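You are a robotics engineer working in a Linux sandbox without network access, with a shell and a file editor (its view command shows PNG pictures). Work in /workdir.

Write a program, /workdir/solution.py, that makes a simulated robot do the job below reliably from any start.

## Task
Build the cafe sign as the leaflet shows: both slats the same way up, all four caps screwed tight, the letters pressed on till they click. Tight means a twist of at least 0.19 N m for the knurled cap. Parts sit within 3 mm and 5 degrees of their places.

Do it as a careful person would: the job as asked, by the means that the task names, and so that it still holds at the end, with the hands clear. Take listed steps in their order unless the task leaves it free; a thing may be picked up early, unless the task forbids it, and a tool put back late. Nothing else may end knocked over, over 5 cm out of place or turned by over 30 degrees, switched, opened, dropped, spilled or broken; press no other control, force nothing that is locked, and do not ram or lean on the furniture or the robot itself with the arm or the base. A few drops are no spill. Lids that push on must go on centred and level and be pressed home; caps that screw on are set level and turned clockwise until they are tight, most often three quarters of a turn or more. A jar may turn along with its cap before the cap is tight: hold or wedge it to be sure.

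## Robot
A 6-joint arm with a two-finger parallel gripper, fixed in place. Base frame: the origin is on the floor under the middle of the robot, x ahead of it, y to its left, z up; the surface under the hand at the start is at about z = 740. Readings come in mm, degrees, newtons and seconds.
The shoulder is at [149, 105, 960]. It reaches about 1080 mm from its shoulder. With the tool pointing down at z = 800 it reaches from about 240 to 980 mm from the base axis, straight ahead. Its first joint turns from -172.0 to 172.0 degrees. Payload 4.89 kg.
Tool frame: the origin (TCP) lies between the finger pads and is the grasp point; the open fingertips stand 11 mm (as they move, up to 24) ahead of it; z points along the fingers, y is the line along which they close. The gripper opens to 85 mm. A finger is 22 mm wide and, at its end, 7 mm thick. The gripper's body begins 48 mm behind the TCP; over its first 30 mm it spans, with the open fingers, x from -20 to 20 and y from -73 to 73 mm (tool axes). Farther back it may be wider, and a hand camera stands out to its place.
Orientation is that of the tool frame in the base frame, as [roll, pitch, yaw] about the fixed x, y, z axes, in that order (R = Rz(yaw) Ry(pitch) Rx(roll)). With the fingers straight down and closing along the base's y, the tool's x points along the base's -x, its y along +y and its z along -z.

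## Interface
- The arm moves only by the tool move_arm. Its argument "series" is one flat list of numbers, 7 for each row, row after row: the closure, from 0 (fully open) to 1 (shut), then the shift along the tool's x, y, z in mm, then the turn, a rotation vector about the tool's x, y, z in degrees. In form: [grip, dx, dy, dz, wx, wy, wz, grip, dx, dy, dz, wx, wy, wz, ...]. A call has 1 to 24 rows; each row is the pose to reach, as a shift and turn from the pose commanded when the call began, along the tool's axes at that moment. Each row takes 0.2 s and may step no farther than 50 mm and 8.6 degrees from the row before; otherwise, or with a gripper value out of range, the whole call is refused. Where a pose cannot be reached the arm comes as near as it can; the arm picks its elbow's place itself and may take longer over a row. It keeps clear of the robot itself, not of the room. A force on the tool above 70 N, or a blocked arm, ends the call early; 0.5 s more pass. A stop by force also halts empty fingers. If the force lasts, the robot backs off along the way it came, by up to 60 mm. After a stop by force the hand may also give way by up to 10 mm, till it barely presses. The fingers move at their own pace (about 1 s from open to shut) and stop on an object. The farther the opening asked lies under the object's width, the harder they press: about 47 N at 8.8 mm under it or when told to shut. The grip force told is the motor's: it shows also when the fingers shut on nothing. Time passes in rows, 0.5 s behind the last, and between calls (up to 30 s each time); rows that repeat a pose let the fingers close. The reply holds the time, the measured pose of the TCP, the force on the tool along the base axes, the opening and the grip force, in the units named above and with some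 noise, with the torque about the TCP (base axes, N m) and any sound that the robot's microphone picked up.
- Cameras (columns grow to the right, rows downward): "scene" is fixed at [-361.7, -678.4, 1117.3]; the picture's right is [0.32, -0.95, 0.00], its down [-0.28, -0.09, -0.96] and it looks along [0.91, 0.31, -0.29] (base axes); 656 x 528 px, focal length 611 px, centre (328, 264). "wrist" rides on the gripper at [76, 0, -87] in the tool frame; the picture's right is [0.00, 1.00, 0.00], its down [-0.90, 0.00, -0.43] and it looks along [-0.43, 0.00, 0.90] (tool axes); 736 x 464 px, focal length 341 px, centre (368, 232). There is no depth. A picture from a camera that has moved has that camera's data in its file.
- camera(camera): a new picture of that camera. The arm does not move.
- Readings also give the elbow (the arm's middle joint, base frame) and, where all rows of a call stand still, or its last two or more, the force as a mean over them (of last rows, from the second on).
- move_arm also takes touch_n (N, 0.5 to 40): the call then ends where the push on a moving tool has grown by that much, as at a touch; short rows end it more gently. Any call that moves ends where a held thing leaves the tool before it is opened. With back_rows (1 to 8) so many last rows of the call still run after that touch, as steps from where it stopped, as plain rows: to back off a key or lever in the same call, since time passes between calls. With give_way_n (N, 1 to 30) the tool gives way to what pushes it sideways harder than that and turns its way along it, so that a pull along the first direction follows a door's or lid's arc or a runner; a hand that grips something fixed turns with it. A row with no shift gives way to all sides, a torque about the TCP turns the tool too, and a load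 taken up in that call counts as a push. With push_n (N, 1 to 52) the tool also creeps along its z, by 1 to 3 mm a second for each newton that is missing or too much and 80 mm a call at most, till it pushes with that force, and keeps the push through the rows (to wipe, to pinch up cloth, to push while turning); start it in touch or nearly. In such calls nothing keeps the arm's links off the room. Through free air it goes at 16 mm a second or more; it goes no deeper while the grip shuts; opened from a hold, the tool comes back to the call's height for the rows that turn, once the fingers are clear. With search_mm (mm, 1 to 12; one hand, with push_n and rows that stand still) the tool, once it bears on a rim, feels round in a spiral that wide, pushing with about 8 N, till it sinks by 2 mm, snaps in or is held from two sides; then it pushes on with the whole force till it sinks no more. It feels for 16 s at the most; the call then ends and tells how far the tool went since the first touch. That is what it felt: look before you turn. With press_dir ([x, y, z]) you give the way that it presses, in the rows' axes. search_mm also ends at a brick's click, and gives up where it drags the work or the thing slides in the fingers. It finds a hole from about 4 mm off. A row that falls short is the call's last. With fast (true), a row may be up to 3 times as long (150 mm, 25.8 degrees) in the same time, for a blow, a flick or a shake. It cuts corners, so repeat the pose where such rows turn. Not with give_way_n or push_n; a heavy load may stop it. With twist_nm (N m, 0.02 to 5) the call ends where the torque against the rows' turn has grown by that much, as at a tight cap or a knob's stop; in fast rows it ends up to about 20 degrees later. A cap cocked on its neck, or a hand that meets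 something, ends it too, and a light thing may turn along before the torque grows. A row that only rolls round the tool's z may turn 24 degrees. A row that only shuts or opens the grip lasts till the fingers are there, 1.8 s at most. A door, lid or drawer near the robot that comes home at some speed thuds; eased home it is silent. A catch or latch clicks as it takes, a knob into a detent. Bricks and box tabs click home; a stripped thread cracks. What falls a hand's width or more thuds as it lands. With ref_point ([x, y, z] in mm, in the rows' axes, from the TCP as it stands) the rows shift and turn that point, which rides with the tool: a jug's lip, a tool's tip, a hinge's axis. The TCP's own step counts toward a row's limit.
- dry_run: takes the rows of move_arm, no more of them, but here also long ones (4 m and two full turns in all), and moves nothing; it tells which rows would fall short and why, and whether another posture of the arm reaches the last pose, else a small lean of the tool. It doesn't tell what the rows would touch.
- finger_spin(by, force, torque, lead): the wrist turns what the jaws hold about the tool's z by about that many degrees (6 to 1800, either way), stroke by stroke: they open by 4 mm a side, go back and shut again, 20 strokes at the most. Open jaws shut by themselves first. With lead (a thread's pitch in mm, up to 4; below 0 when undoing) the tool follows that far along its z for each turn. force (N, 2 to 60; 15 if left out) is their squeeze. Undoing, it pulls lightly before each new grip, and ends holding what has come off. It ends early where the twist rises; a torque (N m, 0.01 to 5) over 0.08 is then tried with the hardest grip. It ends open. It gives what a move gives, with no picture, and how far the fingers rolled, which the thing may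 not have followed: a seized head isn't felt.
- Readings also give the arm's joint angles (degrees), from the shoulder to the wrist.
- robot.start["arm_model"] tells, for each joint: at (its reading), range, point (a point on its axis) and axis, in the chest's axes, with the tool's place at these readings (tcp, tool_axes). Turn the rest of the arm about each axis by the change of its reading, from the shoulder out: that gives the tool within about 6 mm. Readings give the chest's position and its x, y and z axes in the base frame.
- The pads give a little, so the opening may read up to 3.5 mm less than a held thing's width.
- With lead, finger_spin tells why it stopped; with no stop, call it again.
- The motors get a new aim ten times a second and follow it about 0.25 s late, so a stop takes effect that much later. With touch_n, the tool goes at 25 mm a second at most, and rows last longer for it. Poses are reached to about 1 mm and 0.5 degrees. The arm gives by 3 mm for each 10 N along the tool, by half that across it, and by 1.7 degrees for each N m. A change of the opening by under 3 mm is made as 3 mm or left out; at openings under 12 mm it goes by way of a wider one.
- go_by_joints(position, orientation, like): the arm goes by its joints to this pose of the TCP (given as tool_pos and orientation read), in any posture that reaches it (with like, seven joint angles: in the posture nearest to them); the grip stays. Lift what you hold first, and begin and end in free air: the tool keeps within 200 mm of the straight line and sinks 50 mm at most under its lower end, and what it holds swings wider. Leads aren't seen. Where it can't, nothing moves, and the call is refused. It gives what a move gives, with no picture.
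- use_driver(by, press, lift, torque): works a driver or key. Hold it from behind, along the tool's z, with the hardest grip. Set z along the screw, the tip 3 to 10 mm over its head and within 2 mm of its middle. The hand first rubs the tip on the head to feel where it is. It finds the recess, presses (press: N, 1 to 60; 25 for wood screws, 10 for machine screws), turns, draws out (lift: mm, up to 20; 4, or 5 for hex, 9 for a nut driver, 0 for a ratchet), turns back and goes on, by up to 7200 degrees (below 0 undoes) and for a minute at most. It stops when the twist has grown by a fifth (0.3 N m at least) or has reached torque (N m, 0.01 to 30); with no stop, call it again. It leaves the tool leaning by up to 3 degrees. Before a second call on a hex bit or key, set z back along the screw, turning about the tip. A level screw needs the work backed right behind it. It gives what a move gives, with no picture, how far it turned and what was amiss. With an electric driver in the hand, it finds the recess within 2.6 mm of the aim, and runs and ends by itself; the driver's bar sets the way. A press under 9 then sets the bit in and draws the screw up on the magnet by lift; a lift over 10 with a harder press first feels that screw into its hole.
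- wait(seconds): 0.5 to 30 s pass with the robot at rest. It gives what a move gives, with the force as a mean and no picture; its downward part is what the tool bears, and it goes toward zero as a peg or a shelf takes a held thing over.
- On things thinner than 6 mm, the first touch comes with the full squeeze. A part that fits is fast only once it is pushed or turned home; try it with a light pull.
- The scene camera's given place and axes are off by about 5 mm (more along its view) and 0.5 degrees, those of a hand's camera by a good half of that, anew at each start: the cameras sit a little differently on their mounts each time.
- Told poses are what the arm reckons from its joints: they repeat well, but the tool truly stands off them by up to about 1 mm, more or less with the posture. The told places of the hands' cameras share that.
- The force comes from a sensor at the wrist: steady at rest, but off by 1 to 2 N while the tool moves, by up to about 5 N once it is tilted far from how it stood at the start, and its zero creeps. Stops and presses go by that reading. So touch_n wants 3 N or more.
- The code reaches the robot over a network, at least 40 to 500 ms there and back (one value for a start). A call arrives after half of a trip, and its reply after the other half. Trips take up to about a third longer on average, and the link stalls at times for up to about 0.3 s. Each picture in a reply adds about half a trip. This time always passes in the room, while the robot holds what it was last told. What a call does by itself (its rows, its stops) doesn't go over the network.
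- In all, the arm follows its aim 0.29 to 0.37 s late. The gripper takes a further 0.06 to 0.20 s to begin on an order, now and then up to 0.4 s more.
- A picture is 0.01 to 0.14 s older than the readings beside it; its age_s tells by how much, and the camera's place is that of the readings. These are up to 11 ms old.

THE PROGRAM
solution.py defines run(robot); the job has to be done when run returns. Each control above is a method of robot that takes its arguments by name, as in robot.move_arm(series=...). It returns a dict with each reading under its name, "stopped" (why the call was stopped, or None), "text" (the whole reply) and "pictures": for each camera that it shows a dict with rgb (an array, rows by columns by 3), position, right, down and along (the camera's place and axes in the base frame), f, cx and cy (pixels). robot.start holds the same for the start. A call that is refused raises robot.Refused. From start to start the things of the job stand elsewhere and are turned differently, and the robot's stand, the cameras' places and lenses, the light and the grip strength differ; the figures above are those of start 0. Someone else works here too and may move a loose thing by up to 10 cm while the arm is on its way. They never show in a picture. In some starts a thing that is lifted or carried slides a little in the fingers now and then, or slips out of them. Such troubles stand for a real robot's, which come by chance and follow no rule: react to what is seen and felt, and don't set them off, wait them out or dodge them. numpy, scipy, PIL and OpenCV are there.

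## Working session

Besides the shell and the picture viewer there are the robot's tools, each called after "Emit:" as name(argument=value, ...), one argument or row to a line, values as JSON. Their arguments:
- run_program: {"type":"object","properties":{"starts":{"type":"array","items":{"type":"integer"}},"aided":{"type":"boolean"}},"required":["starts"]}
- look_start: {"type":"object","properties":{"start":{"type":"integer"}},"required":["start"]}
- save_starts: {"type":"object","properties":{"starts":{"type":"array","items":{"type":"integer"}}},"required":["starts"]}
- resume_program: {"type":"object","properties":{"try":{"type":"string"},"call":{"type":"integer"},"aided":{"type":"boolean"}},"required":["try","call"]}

Start 0 reads:
time_s: 0.0
tool_pos: [528.8, -223.5, 1059.8]
orientation: [180.0, -0.1, 180.0]
force: [0.0, 0.0, 0.0]
wrist_torque: [0.0, 0.0, 0.0]
width: 85.0
grasp_force: 0.0
joint angles: [-40.4, 2.5, 0.0, 99.6, 102.1, 90.0, -40.5]
elbow: [78.9, -7.1, 1385.1]
chest position: [-0.0, 0.1, 960.0]
chest axes: [[1.0, 0.0002, 0.0], [-0.0002, 1.0, 0.0], [0.0, 0.0, 1.0]]
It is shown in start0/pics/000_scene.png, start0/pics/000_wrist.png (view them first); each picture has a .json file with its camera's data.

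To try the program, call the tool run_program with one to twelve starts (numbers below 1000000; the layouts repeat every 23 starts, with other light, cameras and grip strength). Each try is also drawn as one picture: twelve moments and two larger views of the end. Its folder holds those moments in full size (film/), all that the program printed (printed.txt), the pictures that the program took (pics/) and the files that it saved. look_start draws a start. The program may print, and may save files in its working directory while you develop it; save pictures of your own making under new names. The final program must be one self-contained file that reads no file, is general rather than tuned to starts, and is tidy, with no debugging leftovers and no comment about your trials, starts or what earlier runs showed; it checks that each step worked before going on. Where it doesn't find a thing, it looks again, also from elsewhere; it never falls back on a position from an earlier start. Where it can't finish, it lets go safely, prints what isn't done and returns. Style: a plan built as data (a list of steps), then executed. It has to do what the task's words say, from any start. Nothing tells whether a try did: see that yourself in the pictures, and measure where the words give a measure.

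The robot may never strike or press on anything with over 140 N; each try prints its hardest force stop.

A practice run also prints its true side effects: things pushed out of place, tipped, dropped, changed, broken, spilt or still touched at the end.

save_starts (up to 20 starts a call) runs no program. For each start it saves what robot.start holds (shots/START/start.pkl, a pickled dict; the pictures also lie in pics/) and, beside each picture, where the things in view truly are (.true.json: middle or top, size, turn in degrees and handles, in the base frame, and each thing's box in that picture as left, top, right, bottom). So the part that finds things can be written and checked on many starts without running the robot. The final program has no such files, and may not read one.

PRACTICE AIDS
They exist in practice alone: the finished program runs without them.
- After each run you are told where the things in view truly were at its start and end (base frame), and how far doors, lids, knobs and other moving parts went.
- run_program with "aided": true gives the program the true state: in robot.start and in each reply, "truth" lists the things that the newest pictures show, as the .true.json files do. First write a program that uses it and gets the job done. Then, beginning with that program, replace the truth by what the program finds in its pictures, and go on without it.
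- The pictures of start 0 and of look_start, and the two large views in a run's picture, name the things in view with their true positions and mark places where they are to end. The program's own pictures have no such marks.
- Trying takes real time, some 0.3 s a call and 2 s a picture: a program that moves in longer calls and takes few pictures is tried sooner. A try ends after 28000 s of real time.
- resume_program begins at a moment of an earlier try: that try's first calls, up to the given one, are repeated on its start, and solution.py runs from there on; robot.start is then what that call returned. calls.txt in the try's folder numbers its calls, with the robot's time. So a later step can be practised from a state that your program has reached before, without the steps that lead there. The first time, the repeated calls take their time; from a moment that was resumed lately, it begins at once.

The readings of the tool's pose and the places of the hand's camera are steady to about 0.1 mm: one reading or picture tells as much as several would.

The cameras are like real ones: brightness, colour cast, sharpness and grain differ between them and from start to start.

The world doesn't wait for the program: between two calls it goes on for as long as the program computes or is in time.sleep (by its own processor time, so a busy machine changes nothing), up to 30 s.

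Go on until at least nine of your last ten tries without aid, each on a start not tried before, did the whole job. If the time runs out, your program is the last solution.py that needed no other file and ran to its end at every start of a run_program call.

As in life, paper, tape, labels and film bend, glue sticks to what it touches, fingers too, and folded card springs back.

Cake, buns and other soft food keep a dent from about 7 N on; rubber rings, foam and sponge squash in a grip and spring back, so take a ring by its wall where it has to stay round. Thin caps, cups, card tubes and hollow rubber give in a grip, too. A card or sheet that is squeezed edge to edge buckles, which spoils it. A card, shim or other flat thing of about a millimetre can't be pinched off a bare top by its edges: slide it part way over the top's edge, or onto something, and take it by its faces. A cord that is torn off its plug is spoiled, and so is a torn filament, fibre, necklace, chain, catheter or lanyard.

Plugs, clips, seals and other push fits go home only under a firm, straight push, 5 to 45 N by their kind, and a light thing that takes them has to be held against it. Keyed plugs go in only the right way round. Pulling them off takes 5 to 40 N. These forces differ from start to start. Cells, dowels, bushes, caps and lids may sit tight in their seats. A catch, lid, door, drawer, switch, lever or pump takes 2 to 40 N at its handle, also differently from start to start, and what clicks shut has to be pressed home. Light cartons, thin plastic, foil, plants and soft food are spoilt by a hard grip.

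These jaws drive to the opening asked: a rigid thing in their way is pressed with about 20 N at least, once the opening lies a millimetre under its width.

```bash
cd /workdir; ls -laR . | head -50; cat start0/pics/*.json; nproc; python3 -c "import cv2, scipy, numpy; print(cv2.__version__, scipy.__version__, numpy.__version__)"
```

```text
.:
total 16
drwxr-xr-x  4 agent agent 4096 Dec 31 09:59 .
drwxr-xr-x 22 root  root  4096 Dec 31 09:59 ..
drwxr-xr-x  2 agent agent 4096 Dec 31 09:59 pics
drwxr-xr-x  3 agent agent 4096 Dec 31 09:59 start0

./pics:
total 8
drwxr-xr-x 2 agent agent 4096 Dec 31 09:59 .
drwxr-xr-x 4 agent agent 4096 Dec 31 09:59 ..

./start0:
total 12
drwxr-xr-x 3 agent agent 4096 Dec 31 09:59 .
drwxr-xr-x 4 agent agent 4096 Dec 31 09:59 ..
drwxr-xr-x 2 agent agent 4096 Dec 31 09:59 pics

./start0/pics:
total 1036
drwxr-xr-x 2 agent agent   4096 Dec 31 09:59 .
drwxr-xr-x 3 agent agent   4096 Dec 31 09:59 ..
-rw-r--r-- 1 agent agent    198 Jan  1  1970 000_scene.json
-rw-r--r-- 1 agent agent 547049 Jan  1  1970 000_scene.png
-rw-r--r-- 1 agent agent    195 Jan  1  1970 000_wrist.json
-rw-r--r-- 1 agent agent 494265 Jan  1  1970 000_wrist.png
{"position": [-361.7, -678.4, 1117.3], "right": [0.3234, -0.9463, 0.0], "down": [-0.2753, -0.0941, -0.9568], "along": [0.9053, 0.3094, -0.2909], "f": 610.7, "cx": 328.0, "cy": 264.0, "age_s": 0.051}{"position": [452.8, -225.4, 1147.6], "right": [0.0011, 1.0, -0.0001], "down": [0.9032, -0.001, 0.4293], "along": [0.4293, -0.0005, -0.9032], "f": 341.2, "cx": 368.0, "cy": 232.0, "age_s": 0.051}2
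4.12.0 1.16.1 2.3.5
```

View /workdir/start0/pics/000_scene.png

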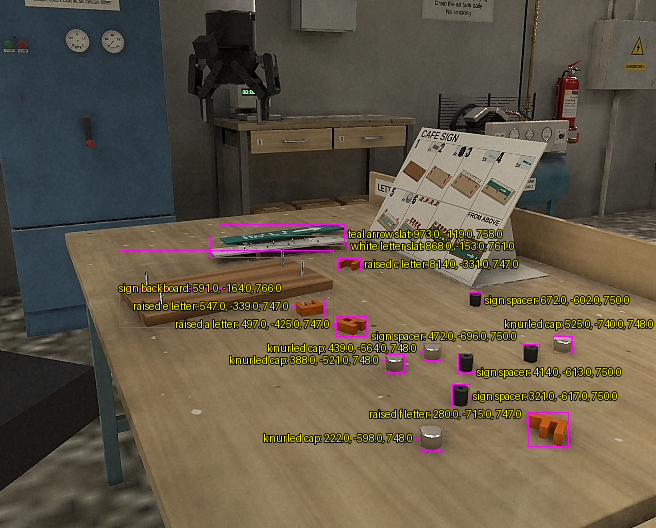

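View /workdir/start0/pics/000_wrist.png

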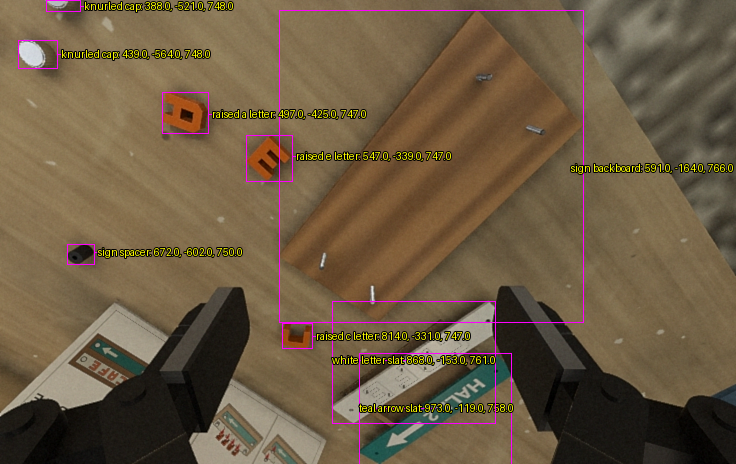

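Emit:
save_starts(
  starts=[0,1,2,3,4,5,6,7,8,9,10,11],
)

```text
shots/0: start.pkl, pics/000_scene.true.json, pics/000_wrist.true.json
shots/1: start.pkl, pics/000_scene.true.json, pics/000_wrist.true.json
shots/2: start.pkl, pics/000_scene.true.json, pics/000_wrist.true.json
shots/3: start.pkl, pics/000_scene.true.json, pics/000_wrist.true.json
shots/4: start.pkl, pics/000_scene.true.json, pics/000_wrist.true.json
shots/5: start.pkl, pics/000_scene.true.json, pics/000_wrist.true.json
shots/6: start.pkl, pics/000_scene.true.json, pics/000_wrist.true.json
shots/7: start.pkl, pics/000_scene.true.json, pics/000_wrist.true.json
shots/8: start.pkl, pics/000_scene.true.json, pics/000_wrist.true.json
shots/9: start.pkl, pics/000_scene.true.json, pics/000_wrist.true.json
shots/10: start.pkl, pics/000_scene.true.json, pics/000_wrist.true.json
shots/11: start.pkl, pics/000_scene.true.json, pics/000_wrist.true.json
```

Emit:
look_start(
  start=1,
)

```text
time_s: 0.0
tool_pos: [456.2, 308.7, 1083.1]
orientation: [179.9, 0.1, 180.0]
force: [0.0, 0.0, 0.0]
wrist_torque: [0.0, 0.0, 0.0]
width: 85.1
grasp_force: 0.1
joint angles: [22.4, -0.5, 0.0, 99.3, 98.9, 89.9, 22.4]
elbow: [54.0, 5.0, 1385.0]
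chest position: [-0.0, -0.0, 960.0]
chest axes: [[1.0, 0.0, 0.0], [0.0, 1.0, 0.0], [0.0, 0.0, 1.0]]
pictures: runs/002_start1/pics/000_scene.png, runs/002_start1/pics/000_wrist.png
```

```bash
cd /workdir; ls -R shots/0; cat shots/0/pics/000_scene.true.json; echo; cat shots/0/pics/000_wrist.true.json; python3 -c "
import pickle
d=pickle.load(open('shots/0/start.pkl','rb'))
for k,v in d.items():
    if k=='pictures':
        for c,p in v.items():
            print(c,{a:(b if a!='rgb' else b.shape) for a,b in p.items()})
    else: print(k,repr(v))
"
```

```text
shots/0:
pics
start.pkl

shots/0/pics:
000_scene.json
000_scene.png
000_scene.true.json
000_wrist.json
000_wrist.png
000_wrist.true.json
{"time_s": 0.0, "things": [{"name": "sign backboard", "centre": [591.0, -164.0, 766.0], "size": [350.0, 170.0, 52.0], "yaw": 141.0, "tilt": 0, "foot_top_z": [740.0, 792.0], "box": [119, 250, 333, 327]}, {"name": "sign spacer", "centre": [321.0, -617.0, 750.0], "size": [19.0, 19.0, 20.0], "yaw": 9.0, "tilt": 0, "foot_top_z": [740.0, 760.0], "box": [452, 384, 469, 407]}, {"name": "sign spacer", "centre": [472.0, -696.0, 750.0], "size": [19.0, 19.0, 20.0], "yaw": -65.0, "tilt": 0, "foot_top_z": [740.0, 760.0], "box": [523, 344, 539, 363]}, {"name": "sign spacer", "centre": [672.0, -602.0, 750.0], "size": [19.0, 19.0, 20.0], "yaw": -158.0, "tilt": 0, "foot_top_z": [740.0, 760.0], "box": [469, 292, 481, 307]}, {"name": "sign spacer", "centre": [414.0, -613.0, 750.0], "size": [19.0, 19.0, 20.0], "yaw": 94.0, "tilt": 0, "foot_top_z": [740.0, 760.0], "box": [458, 353, 473, 372]}, {"name": "teal arrow slat", "centre": [973.0, -119.0, 758.0], "size": [310.0, 52.0, 5.0], "yaw": -42.0, "tilt": 0, "foot_top_z": [756.0, 761.0], "box": [219, 224, 344, 245]}, {"name": "white letter slat", "centre":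 [868.0, -153.0, 761.0], "size": [310.0, 52.0, 11.0], "yaw": -47.0, "tilt": 0, "foot_top_z": [756.0, 767.0], "box": [210, 235, 347, 257]}, {"name": "knurled cap", "centre": [222.0, -598.0, 748.0], "size": [25.0, 25.0, 16.0], "yaw": -147.0, "tilt": 0, "foot_top_z": [740.0, 756.0], "box": [419, 425, 443, 450]}, {"name": "knurled cap", "centre": [388.0, -521.0, 748.0], "size": [25.0, 25.0, 16.0], "yaw": -158.0, "tilt": 0, "foot_top_z": [740.0, 756.0], "box": [385, 354, 404, 372]}, {"name": "knurled cap", "centre": [525.0, -740.0, 748.0], "size": [25.0, 25.0, 16.0], "yaw": -148.0, "tilt": 0, "foot_top_z": [740.0, 756.0], "box": [553, 336, 572, 353]}, {"name": "knurled cap", "centre": [439.0, -564.0, 748.0], "size": [25.0, 25.0, 16.0], "yaw": -50.0, "tilt": 0, "foot_top_z": [740.0, 756.0], "box": [423, 343, 441, 360]}, {"name": "raised f letter", "centre": [280.0, -715.0, 747.0], "size": [32.0, 40.0, 15.0], "yaw": 169.0, "tilt": 0, "foot_top_z": [740.0, 755.0], "box": [528, 412, 568, 446]}, {"name": "raised e letter", "centre": [547.0, -339.0, 747.0], "size": [32.0, 40.0, 15.0], "yaw": 43.0, "tilt": 0, "foot_top_z": [740.0, 755.0], "box": [295, 299, 324, 317]}, {"name": "raised c letter", "centre": [814.0, -331.0, 747.0], "size": [32.0, 40.0, 15.0], "yaw": 170.0, "tilt": 0, "foot_top_z": [740.0, 755.0], "box": [338, 258, 360, 271]}, {"name": "raised a letter", "centre": [497.0, -425.0, 747.0], "size": [32.0, 40.0, 15.0], "yaw": -21.0, "tilt": 0, "foot_top_z": [740.0, 755.0], "box": [336, 316, 366, 336]}]}
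{"time_s": 0.0, "things": [{"name": "sign backboard", "centre": [591.0, -164.0, 766.0], "size": [350.0, 170.0, 52.0], "yaw": 141.0, "tilt": 0, "foot_top_z": [740.0, 792.0], "box": [279, 10, 583, 322]}, {"name": "sign spacer", "centre": [321.0, -617.0, 750.0], "size": [19.0, 19.0, 20.0], "yaw": 9.0, "tilt": 0, "foot_top_z": [740.0, 760.0]}, {"name": "sign spacer", "centre": [472.0, -696.0, 750.0], "size": [19.0, 19.0, 20.0], "yaw": -65.0, "tilt": 0, "foot_top_z": [740.0, 760.0]}, {"name": "sign spacer", "centre": [672.0, -602.0, 750.0], "size": [19.0, 19.0, 20.0], "yaw": -158.0, "tilt": 0, "foot_top_z": [740.0, 760.0], "box": [67, 244, 94, 264]}, {"name": "sign spacer", "centre": [414.0, -613.0, 750.0], "size": [19.0, 19.0, 20.0], "yaw": 94.0, "tilt": 0, "foot_top_z": [740.0, 760.0]}, {"name": "teal arrow slat", "centre": [973.0, -119.0, 758.0], "size": [310.0, 52.0, 5.0], "yaw": -42.0, "tilt": 0, "foot_top_z": [756.0, 761.0], "box": [359, 353, 511, 464]}, {"name": "white letter slat", "centre": [868.0, -153.0, 761.0], "size": [310.0, 52.0, 11.0], "yaw": -47.0, "tilt": 0, "foot_top_z": [756.0, 767.0], "box": [332, 301, 495, 423]}, {"name": "knurled cap", "centre": [222.0, -598.0, 748.0], "size": [25.0, 25.0, 16.0], "yaw": -147.0, "tilt": 0, "foot_top_z": [740.0, 756.0]}, {"name": "knurled cap", "centre": [388.0, -521.0, 748.0], "size": [25.0, 25.0, 16.0], "yaw": -158.0, "tilt": 0, "foot_top_z": [740.0, 756.0], "box": [46, 0, 80, 11]}, {"name": "knurled cap", "centre": [525.0, -740.0, 748.0], "size": [25.0, 25.0, 16.0], "yaw": -148.0, "tilt": 0, "foot_top_z": [740.0, 756.0]}, {"name": "knurled cap", "centre": [439.0, -564.0, 748.0], "size": [25.0, 25.0, 16.0], "yaw": -50.0, "tilt": 0, "foot_top_z": [740.0, 756.0], "box": [18, 40, 57, 68]}, {"name": "raised f letter", "centre":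 [280.0, -715.0, 747.0], "size": [32.0, 40.0, 15.0], "yaw": 169.0, "tilt": 0, "foot_top_z": [740.0, 755.0]}, {"name": "raised e letter", "centre": [547.0, -339.0, 747.0], "size": [32.0, 40.0, 15.0], "yaw": 43.0, "tilt": 0, "foot_top_z": [740.0, 755.0], "box": [246, 135, 292, 181]}, {"name": "raised c letter", "centre": [814.0, -331.0, 747.0], "size": [32.0, 40.0, 15.0], "yaw": 170.0, "tilt": 0, "foot_top_z": [740.0, 755.0], "box": [282, 323, 312, 348]}, {"name": "raised a letter", "centre": [497.0, -425.0, 747.0], "size": [32.0, 40.0, 15.0], "yaw": -21.0, "tilt": 0, "foot_top_z": [740.0, 755.0], "box": [162, 92, 208, 133]}]}stopped None
text 'time_s: 0.0\ntool_pos: [528.8, -223.5, 1059.8]\norientation: [180.0, -0.1, 180.0]\nforce: [0.0, 0.0, 0.0]\nwrist_torque: [0.0, 0.0, 0.0]\nwidth: 85.0\ngrasp_force: 0.0\njoint angles: [-40.4, 2.5, 0.0, 99.6, 102.1, 90.0, -40.5]\nelbow: [78.9, -7.1, 1385.1]\nchest position: [-0.0, 0.1, 960.0]\nchest axes: [[1.0, 0.0002, 0.0], [-0.0002, 1.0, 0.0], [0.0, 0.0, 1.0]]'
time_s 0.0
tool_pos [528.8, -223.5, 1059.8]
orientation [180.0, -0.1, 180.0]
force [0.0, 0.0, 0.0]
wrist_torque [0.0, 0.0, 0.0]
width 85.0
grasp_force 0.0
joint angles [-40.4, 2.5, 0.0, 99.6, 102.1, 90.0, -40.5]
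elbow [78.9, -7.1, 1385.1]
chest position [-0.0, 0.1, 960.0]
chest axes [[1.0, 0.0002, 0.0], [-0.0002, 1.0, 0.0], [0.0, 0.0, 1.0]]
scene {'position': array([-361.7, -678.4, 1117.3]), 'right': array([ 0.3234, -0.9463,  0.    ]), 'down': array([-0.2753, -0.0941, -0.9568]), 'along': array([ 0.9053,  0.3094, -0.2909]), 'f': 610.7, 'cx': 328.0, 'cy': 264.0, 'age_s': 0.051, 'rgb': (528, 656, 3)}
wrist {'position': array([ 452.8, -225.4, 1147.6]), 'right': array([ 1.1e-03,  1.0e+00, -1.0e-04]), 'down': array([ 0.9032, -0.001 ,  0.4293]), 'along': array([ 4.293e-01, -5.000e-04, -9.032e-01]), 'f': 341.2, 'cx': 368.0, 'cy': 232.0, 'age_s': 0.051, 'rgb': (464, 736, 3)}
arm_model {'at': [-40.45, 2.54, 0.0, 99.62, 102.09, 90.04, -40.47], 'range': [[-170.0, 170.0], [-95.0, 112.0], [0.0, 0.0], [2.0, 164.0], [-66.0, 273.0], [-170.0, 170.0], [-175.0, 175.0]], 'point': [[60.0, 0.0, 0.0], [149.5, 105.0, 0.0], [149.5, 105.0, 0.0], [78.9, -6.9, 424.6], [370.5, -255.5, 342.0], [452.9, -158.8, 342.0], [528.8, -223.7, 241.8]], 'axis': [[0.0, 0.0, 1.0], [0.6487, 0.761, 0.0], [0.0, 0.0, 0.0], [0.6487, 0.761, 0.0], [-0.6487, -0.761, 0.0], [-0.761, 0.6487, 0.0014], [-0.0016, 0.0003, -1.0]], 'slides': [False, False, False, False, False, False, False], 'tcp': [528.6, -223.6, 99.8], 'tool_axes': [[-1.0, -0.0003, 0.0016], [-0.0003, 1.0, 0.0003], [-0.0016, 0.0003, -1.0]]}
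```

View /workdir/runs/002_start1/pics/000_scene.png

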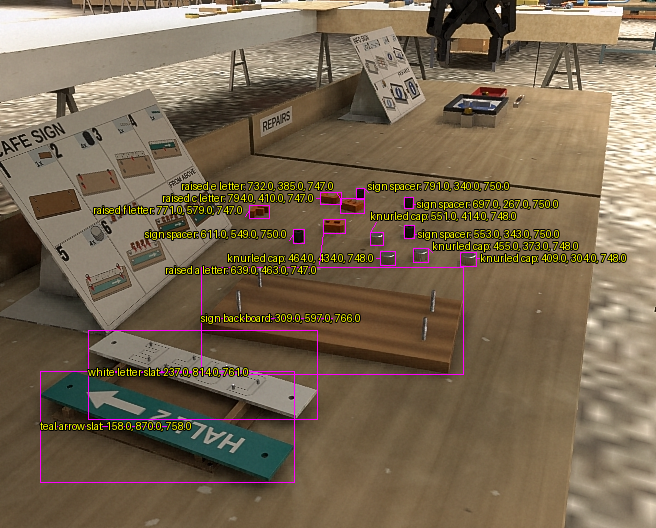

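View /workdir/runs/002_start1/pics/000_wrist.png

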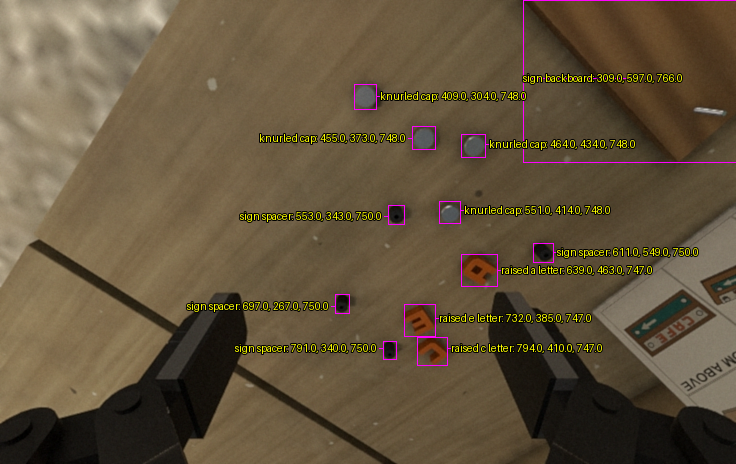

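Emit:
save_starts(
  starts=[12,13,14,15,16,17,18,19,20,21,22,23,24,46],
)

```text
shots/12: start.pkl, pics/000_scene.true.json, pics/000_wrist.true.json
shots/13: start.pkl, pics/000_scene.true.json, pics/000_wrist.true.json
shots/14: start.pkl, pics/000_scene.true.json, pics/000_wrist.true.json
shots/15: start.pkl, pics/000_scene.true.json, pics/000_wrist.true.json
shots/16: start.pkl, pics/000_scene.true.json, pics/000_wrist.true.json
shots/17: start.pkl, pics/000_scene.true.json, pics/000_wrist.true.json
shots/18: start.pkl, pics/000_scene.true.json, pics/000_wrist.true.json
shots/19: start.pkl, pics/000_scene.true.json, pics/000_wrist.true.json
shots/20: start.pkl, pics/000_scene.true.json, pics/000_wrist.true.json
shots/21: start.pkl, pics/000_scene.true.json, pics/000_wrist.true.json
shots/22: start.pkl, pics/000_scene.true.json, pics/000_wrist.true.json
shots/23: start.pkl, pics/000_scene.true.json, pics/000_wrist.true.json
shots/24: start.pkl, pics/000_scene.true.json, pics/000_wrist.true.json
shots/46: start.pkl, pics/000_scene.true.json, pics/000_wrist.true.json
```

```bash
cd /workdir; mkdir -p dev; cat > dev/mont.py <<'E'
import pickle, numpy as np, cv2, json
S=list(range(23))+[23]
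for cam in ('scene','wrist'):
    for g in range(0,24,6):
        ims=[]
        for s in S[g:g+6]:
            d=pickle.load(open(f'shots/{s}/start.pkl','rb'))
            im=d['pictures'][cam]['rgb'][:,:,::-1].copy()
            cv2.putText(im,str(s),(5,25),0,0.9,(0,255,255),2)
            ims.append(im)
        cv2.imwrite(f'dev/m_{cam}_{g}.jpg',np.vstack([np.hstack(ims[:3]),np.hstack(ims[3:])]),[1,90])
for s in S+[24,46]:
    d=pickle.load(open(f'shots/{s}/start.pkl','rb'))
    t=json.load(open(f'shots/{s}/pics/000_scene.true.json'))['things']
    print(s,d['tool_pos'],d['orientation'],d['chest position'],round(d['pictures']['wrist']['f']),d['pictures']['wrist']['rgb'].shape,len(t))
    print('   ',[(x['name'][:9],[int(v) for v in x['centre']],int(x['yaw']),[int(v) for v in x['size']]) for x in t if 'slat' in x['name'] or 'board' in x['name']])
    print('   ',sorted(set((x['name'],tuple(x['size']),x['tilt']) for x in t if not('slat' in x['name'] or 'board' in x['name'])))) if s<4 else None
E
python3 dev/mont.py
```

```text
0 [528.8, -223.5, 1059.8] [180.0, -0.1, 180.0] [-0.0, 0.1, 960.0] 341 (464, 736, 3) 15
    [('sign back', [591, -164, 766], 141, [350, 170, 52]), ('teal arro', [973, -119, 758], -42, [310, 52, 5]), ('white let', [868, -153, 761], -47, [310, 52, 11])]
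    [('knurled cap', (25.0, 25.0, 16.0), 0), ('raised a letter', (32.0, 40.0, 15.0), 0), ('raised c letter', (32.0, 40.0, 15.0), 0), ('raised e letter', (32.0, 40.0, 15.0), 0), ('raised f letter', (32.0, 40.0, 15.0), 0), ('sign spacer', (19.0, 19.0, 20.0), 0)]
1 [456.2, 308.7, 1083.1] [179.9, 0.1, 180.0] [-0.0, -0.0, 960.0] 341 (464, 736, 3) 15
    [('sign back', [309, 597, 766], -128, [350, 170, 52]), ('teal arro', [158, 870, 758], 43, [310, 52, 5]), ('white let', [237, 814, 761], 42, [310, 52, 11])]
    [('knurled cap', (25.0, 25.0, 16.0), 0), ('raised a letter', (32.0, 40.0, 15.0), 0), ('raised c letter', (32.0, 40.0, 15.0), 0), ('raised e letter', (32.0, 40.0, 15.0), 0), ('raised f letter', (32.0, 40.0, 15.0), 0), ('sign spacer', (19.0, 19.0, 20.0), 0)]
2 [192.1, 454.0, 1033.4] [-180.0, 0.1, 179.9] [0.1, -0.1, 960.0] 341 (464, 736, 3) 15
    [('sign back', [588, 699, 766], 124, [350, 170, 52]), ('teal arro', [294, 866, 758], 44, [310, 52, 5]), ('white let', [352, 807, 761], 48, [310, 52, 11])]
    [('knurled cap', (25.0, 25.0, 16.0), 0), ('raised a letter', (32.0, 40.0, 15.0), 0), ('raised c letter', (32.0, 40.0, 15.0), 0), ('raised e letter', (32.0, 40.0, 15.0), 0), ('raised f letter', (32.0, 40.0, 15.0), 0), ('sign spacer', (19.0, 19.0, 20.0), 0)]
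3 [622.7, 165.8, 1057.4] [-180.0, -0.1, 179.9] [-0.2, -0.1, 960.1] 341 (464, 736, 3) 16
    [('sign back', [639, 96, 766], -95, [350, 170, 52]), ('teal arro', [700, 444, 758], 2, [310, 52, 5]), ('white let', [707, 361, 761], 4, [310, 52, 11])]
    [('knurled cap', (25.0, 25.0, 16.0), 0), ('raised a letter', (32.0, 40.0, 15.0), 0), ('raised c letter', (32.0, 40.0, 15.0), 0), ('raised e letter', (32.0, 40.0, 15.0), 0), ('raised f letter', (32.0, 40.0, 15.0), 0), ('sign leaflet', (420.0, 193.0, 265.0), 0), ('sign spacer', (19.0, 19.0, 20.0), 0)]
4 [506.0, 242.0, 985.3] [180.0, 0.1, 180.0] [0.1, -0.1, 960.0] 341 (464, 736, 3) 15
    [('sign back', [517, 677, 766], -55, [350, 170, 52]), ('teal arro', [245, 891, 758], 46, [310, 52, 5]), ('white let', [325, 845, 761], 41, [310, 52, 11])]
5 [282.6, 349.8, 1016.0] [180.0, -0.1, -180.0] [0.2, 0.1, 959.9] 341 (464, 736, 3) 15
    [('sign back', [599, 202, 766], -9, [350, 170, 52]), ('teal arro', [701, 546, 758], -3, [310, 52, 5]), ('white let', [725, 460, 761], -2, [310, 52, 11])]
6 [416.5, -181.3, 998.4] [180.0, -0.1, -180.0] [0.1, -0.1, 959.9] 341 (464, 736, 3) 15
    [('sign back', [638, 330, 766], -171, [350, 170, 52]), ('teal arro', [645, 607, 758], -3, [310, 52, 5]), ('white let', [653, 512, 761], 5, [310, 52, 11])]
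7 [535.0, 280.0, 1013.3] [180.0, 0.1, 180.0] [0.1, 0.0, 960.2] 341 (464, 736, 3) 15
    [('sign back', [417, 565, 766], 6, [350, 170, 52]), ('teal arro', [274, 920, 758], 44, [310, 52, 5]), ('white let', [332, 832, 761], 42, [310, 52, 11])]
8 [385.2, 274.7, 1071.6] [-180.0, 0.0, 180.0] [0.1, -0.0, 959.9] 341 (464, 736, 3) 15
    [('sign back', [549, 552, 766], -46, [350, 170, 52]), ('teal arro', [318, 813, 758], 45, [310, 52, 5]), ('white let', [390, 780, 761], 48, [310, 52, 11])]
9 [527.9, 178.1, 1086.1] [180.0, 0.0, 180.0] [0.0, 0.1, 960.1] 341 (464, 736, 3) 15
    [('sign back', [403, 627, 766], -136, [350, 170, 52]), ('teal arro', [320, 946, 758], 42, [310, 52, 5]), ('white let', [365, 878, 761], 44, [310, 52, 11])]
10 [542.8, 1.0, 997.8] [180.0, 0.0, -180.0] [-0.0, 0.1, 960.0] 341 (464, 736, 3) 15
    [('sign back', [360, 486, 766], -152, [350, 170, 52]), ('teal arro', [224, 830, 758], 42, [310, 52, 5]), ('white let', [267, 762, 761], 44, [310, 52, 11])]
11 [268.6, 518.9, 985.5] [-180.0, 0.0, -179.9] [0.1, 0.0, 960.1] 341 (464, 736, 3) 15
    [('sign back', [672, 672, 766], -37, [350, 170, 52]), ('teal arro', [380, 884, 758], 45, [310, 52, 5]), ('white let', [419, 812, 761], 47, [310, 52, 11])]
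12 [-12.6, 446.5, 1009.3] [-180.0, 0.0, 180.0] [0.0, -0.0, 960.0] 341 (464, 736, 3) 15
    [('sign back', [455, 629, 766], -45, [350, 170, 52]), ('teal arro', [233, 867, 758], 47, [310, 52, 5]), ('white let', [328, 840, 761], 48, [310, 52, 11])]
13 [556.6, 65.1, 1045.7] [-180.0, 0.0, -179.9] [-0.1, -0.1, 960.0] 341 (464, 736, 3) 15
    [('sign back', [411, 512, 766], -93, [350, 170, 52]), ('teal arro', [340, 897, 758], 45, [310, 52, 5]), ('white let', [372, 821, 761], 47, [310, 52, 11])]
14 [176.3, 483.0, 1045.2] [-179.8, 0.1, -180.0] [-0.1, 0.0, 960.1] 341 (464, 736, 3) 15
    [('sign back', [527, 607, 766], -61, [350, 170, 52]), ('teal arro', [281, 844, 758], 46, [310, 52, 5]), ('white let', [323, 771, 761], 41, [310, 52, 11])]
15 [306.6, 422.1, 1034.3] [180.0, -0.1, -179.9] [0.1, -0.0, 960.2] 341 (464, 736, 3) 15
    [('sign back', [433, 637, 766], -51, [350, 170, 52]), ('teal arro', [176, 884, 758], 45, [310, 52, 5]), ('white let', [254, 841, 761], 39, [310, 52, 11])]
16 [44.4, 489.2, 1042.0] [180.0, 0.0, 179.9] [-0.2, 0.1, 960.1] 341 (464, 736, 3) 15
    [('sign back', [395, 541, 766], 124, [350, 170, 52]), ('teal arro', [177, 813, 758], 45, [310, 52, 5]), ('white let', [209, 740, 761], 46, [310, 52, 11])]
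17 [135.4, 579.1, 1063.2] [180.0, 0.0, 180.0] [0.1, -0.1, 960.1] 341 (464, 736, 3) 15
    [('sign back', [509, 527, 766], -41, [350, 170, 52]), ('teal arro', [315, 810, 758], 41, [310, 52, 5]), ('white let', [402, 764, 761], 45, [310, 52, 11])]
18 [402.8, 449.3, 1014.9] [180.0, 0.0, 180.0] [0.2, -0.0, 960.0] 341 (464, 736, 3) 15
    [('sign back', [369, 511, 766], 30, [350, 170, 52]), ('teal arro', [247, 884, 758], 45, [310, 52, 5]), ('white let', [313, 828, 761], 49, [310, 52, 11])]
19 [235.4, 552.9, 1029.1] [-180.0, 0.2, -179.9] [0.2, 0.1, 959.9] 341 (464, 736, 3) 15
    [('sign back', [390, 511, 766], -132, [350, 170, 52]), ('teal arro', [340, 824, 758], 46, [310, 52, 5]), ('white let', [388, 747, 761], 42, [310, 52, 11])]
20 [440.1, 466.8, 989.3] [-180.0, 0.0, -180.0] [-0.1, -0.0, 960.0] 341 (464, 736, 3) 15
    [('sign back', [658, 464, 766], 136, [350, 170, 52]), ('teal arro', [332, 756, 758], 44, [310, 52, 5]), ('white let', [422, 712, 761], 42, [310, 52, 11])]
21 [297.6, 490.9, 1030.2] [-180.0, 0.0, -180.0] [-0.0, -0.0, 959.9] 341 (464, 736, 3) 15
    [('sign back', [565, 470, 766], -143, [350, 170, 52]), ('teal arro', [359, 771, 758], 43, [310, 52, 5]), ('white let', [417, 714, 761], 45, [310, 52, 11])]
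22 [324.6, 555.2, 999.7] [-179.9, 0.0, -179.9] [-0.1, 0.1, 959.9] 341 (464, 736, 3) 15
    [('sign back', [466, 608, 766], -45, [350, 170, 52]), ('teal arro', [247, 884, 758], 45, [310, 52, 5]), ('white let', [301, 842, 761], 45, [310, 52, 11])]
23 [193.6, -590.4, 1045.1] [179.9, 0.0, 180.0] [-0.1, -0.1, 959.9] 341 (464, 736, 3) 15
    [('sign back', [591, -164, 766], 141, [350, 170, 52]), ('teal arro', [973, -119, 758], -42, [310, 52, 5]), ('white let', [868, -153, 761], -47, [310, 52, 11])]
24 [386.8, 416.2, 1024.2] [-180.0, -0.1, 179.9] [-0.0, -0.0, 959.9] 341 (464, 736, 3) 15
    [('sign back', [309, 597, 766], -128, [350, 170, 52]), ('teal arro', [158, 870, 758], 43, [310, 52, 5]), ('white let', [237, 814, 761], 42, [310, 52, 11])]
46 [212.9, -601.4, 1057.6] [-179.9, 0.0, 180.0] [-0.0, -0.2, 960.1] 341 (464, 736, 3) 15
    [('sign back', [591, -164, 766], 141, [350, 170, 52]), ('teal arro', [973, -119, 758], -42, [310, 52, 5]), ('white let', [868, -154, 761], -47, [310, 52, 11])]
```

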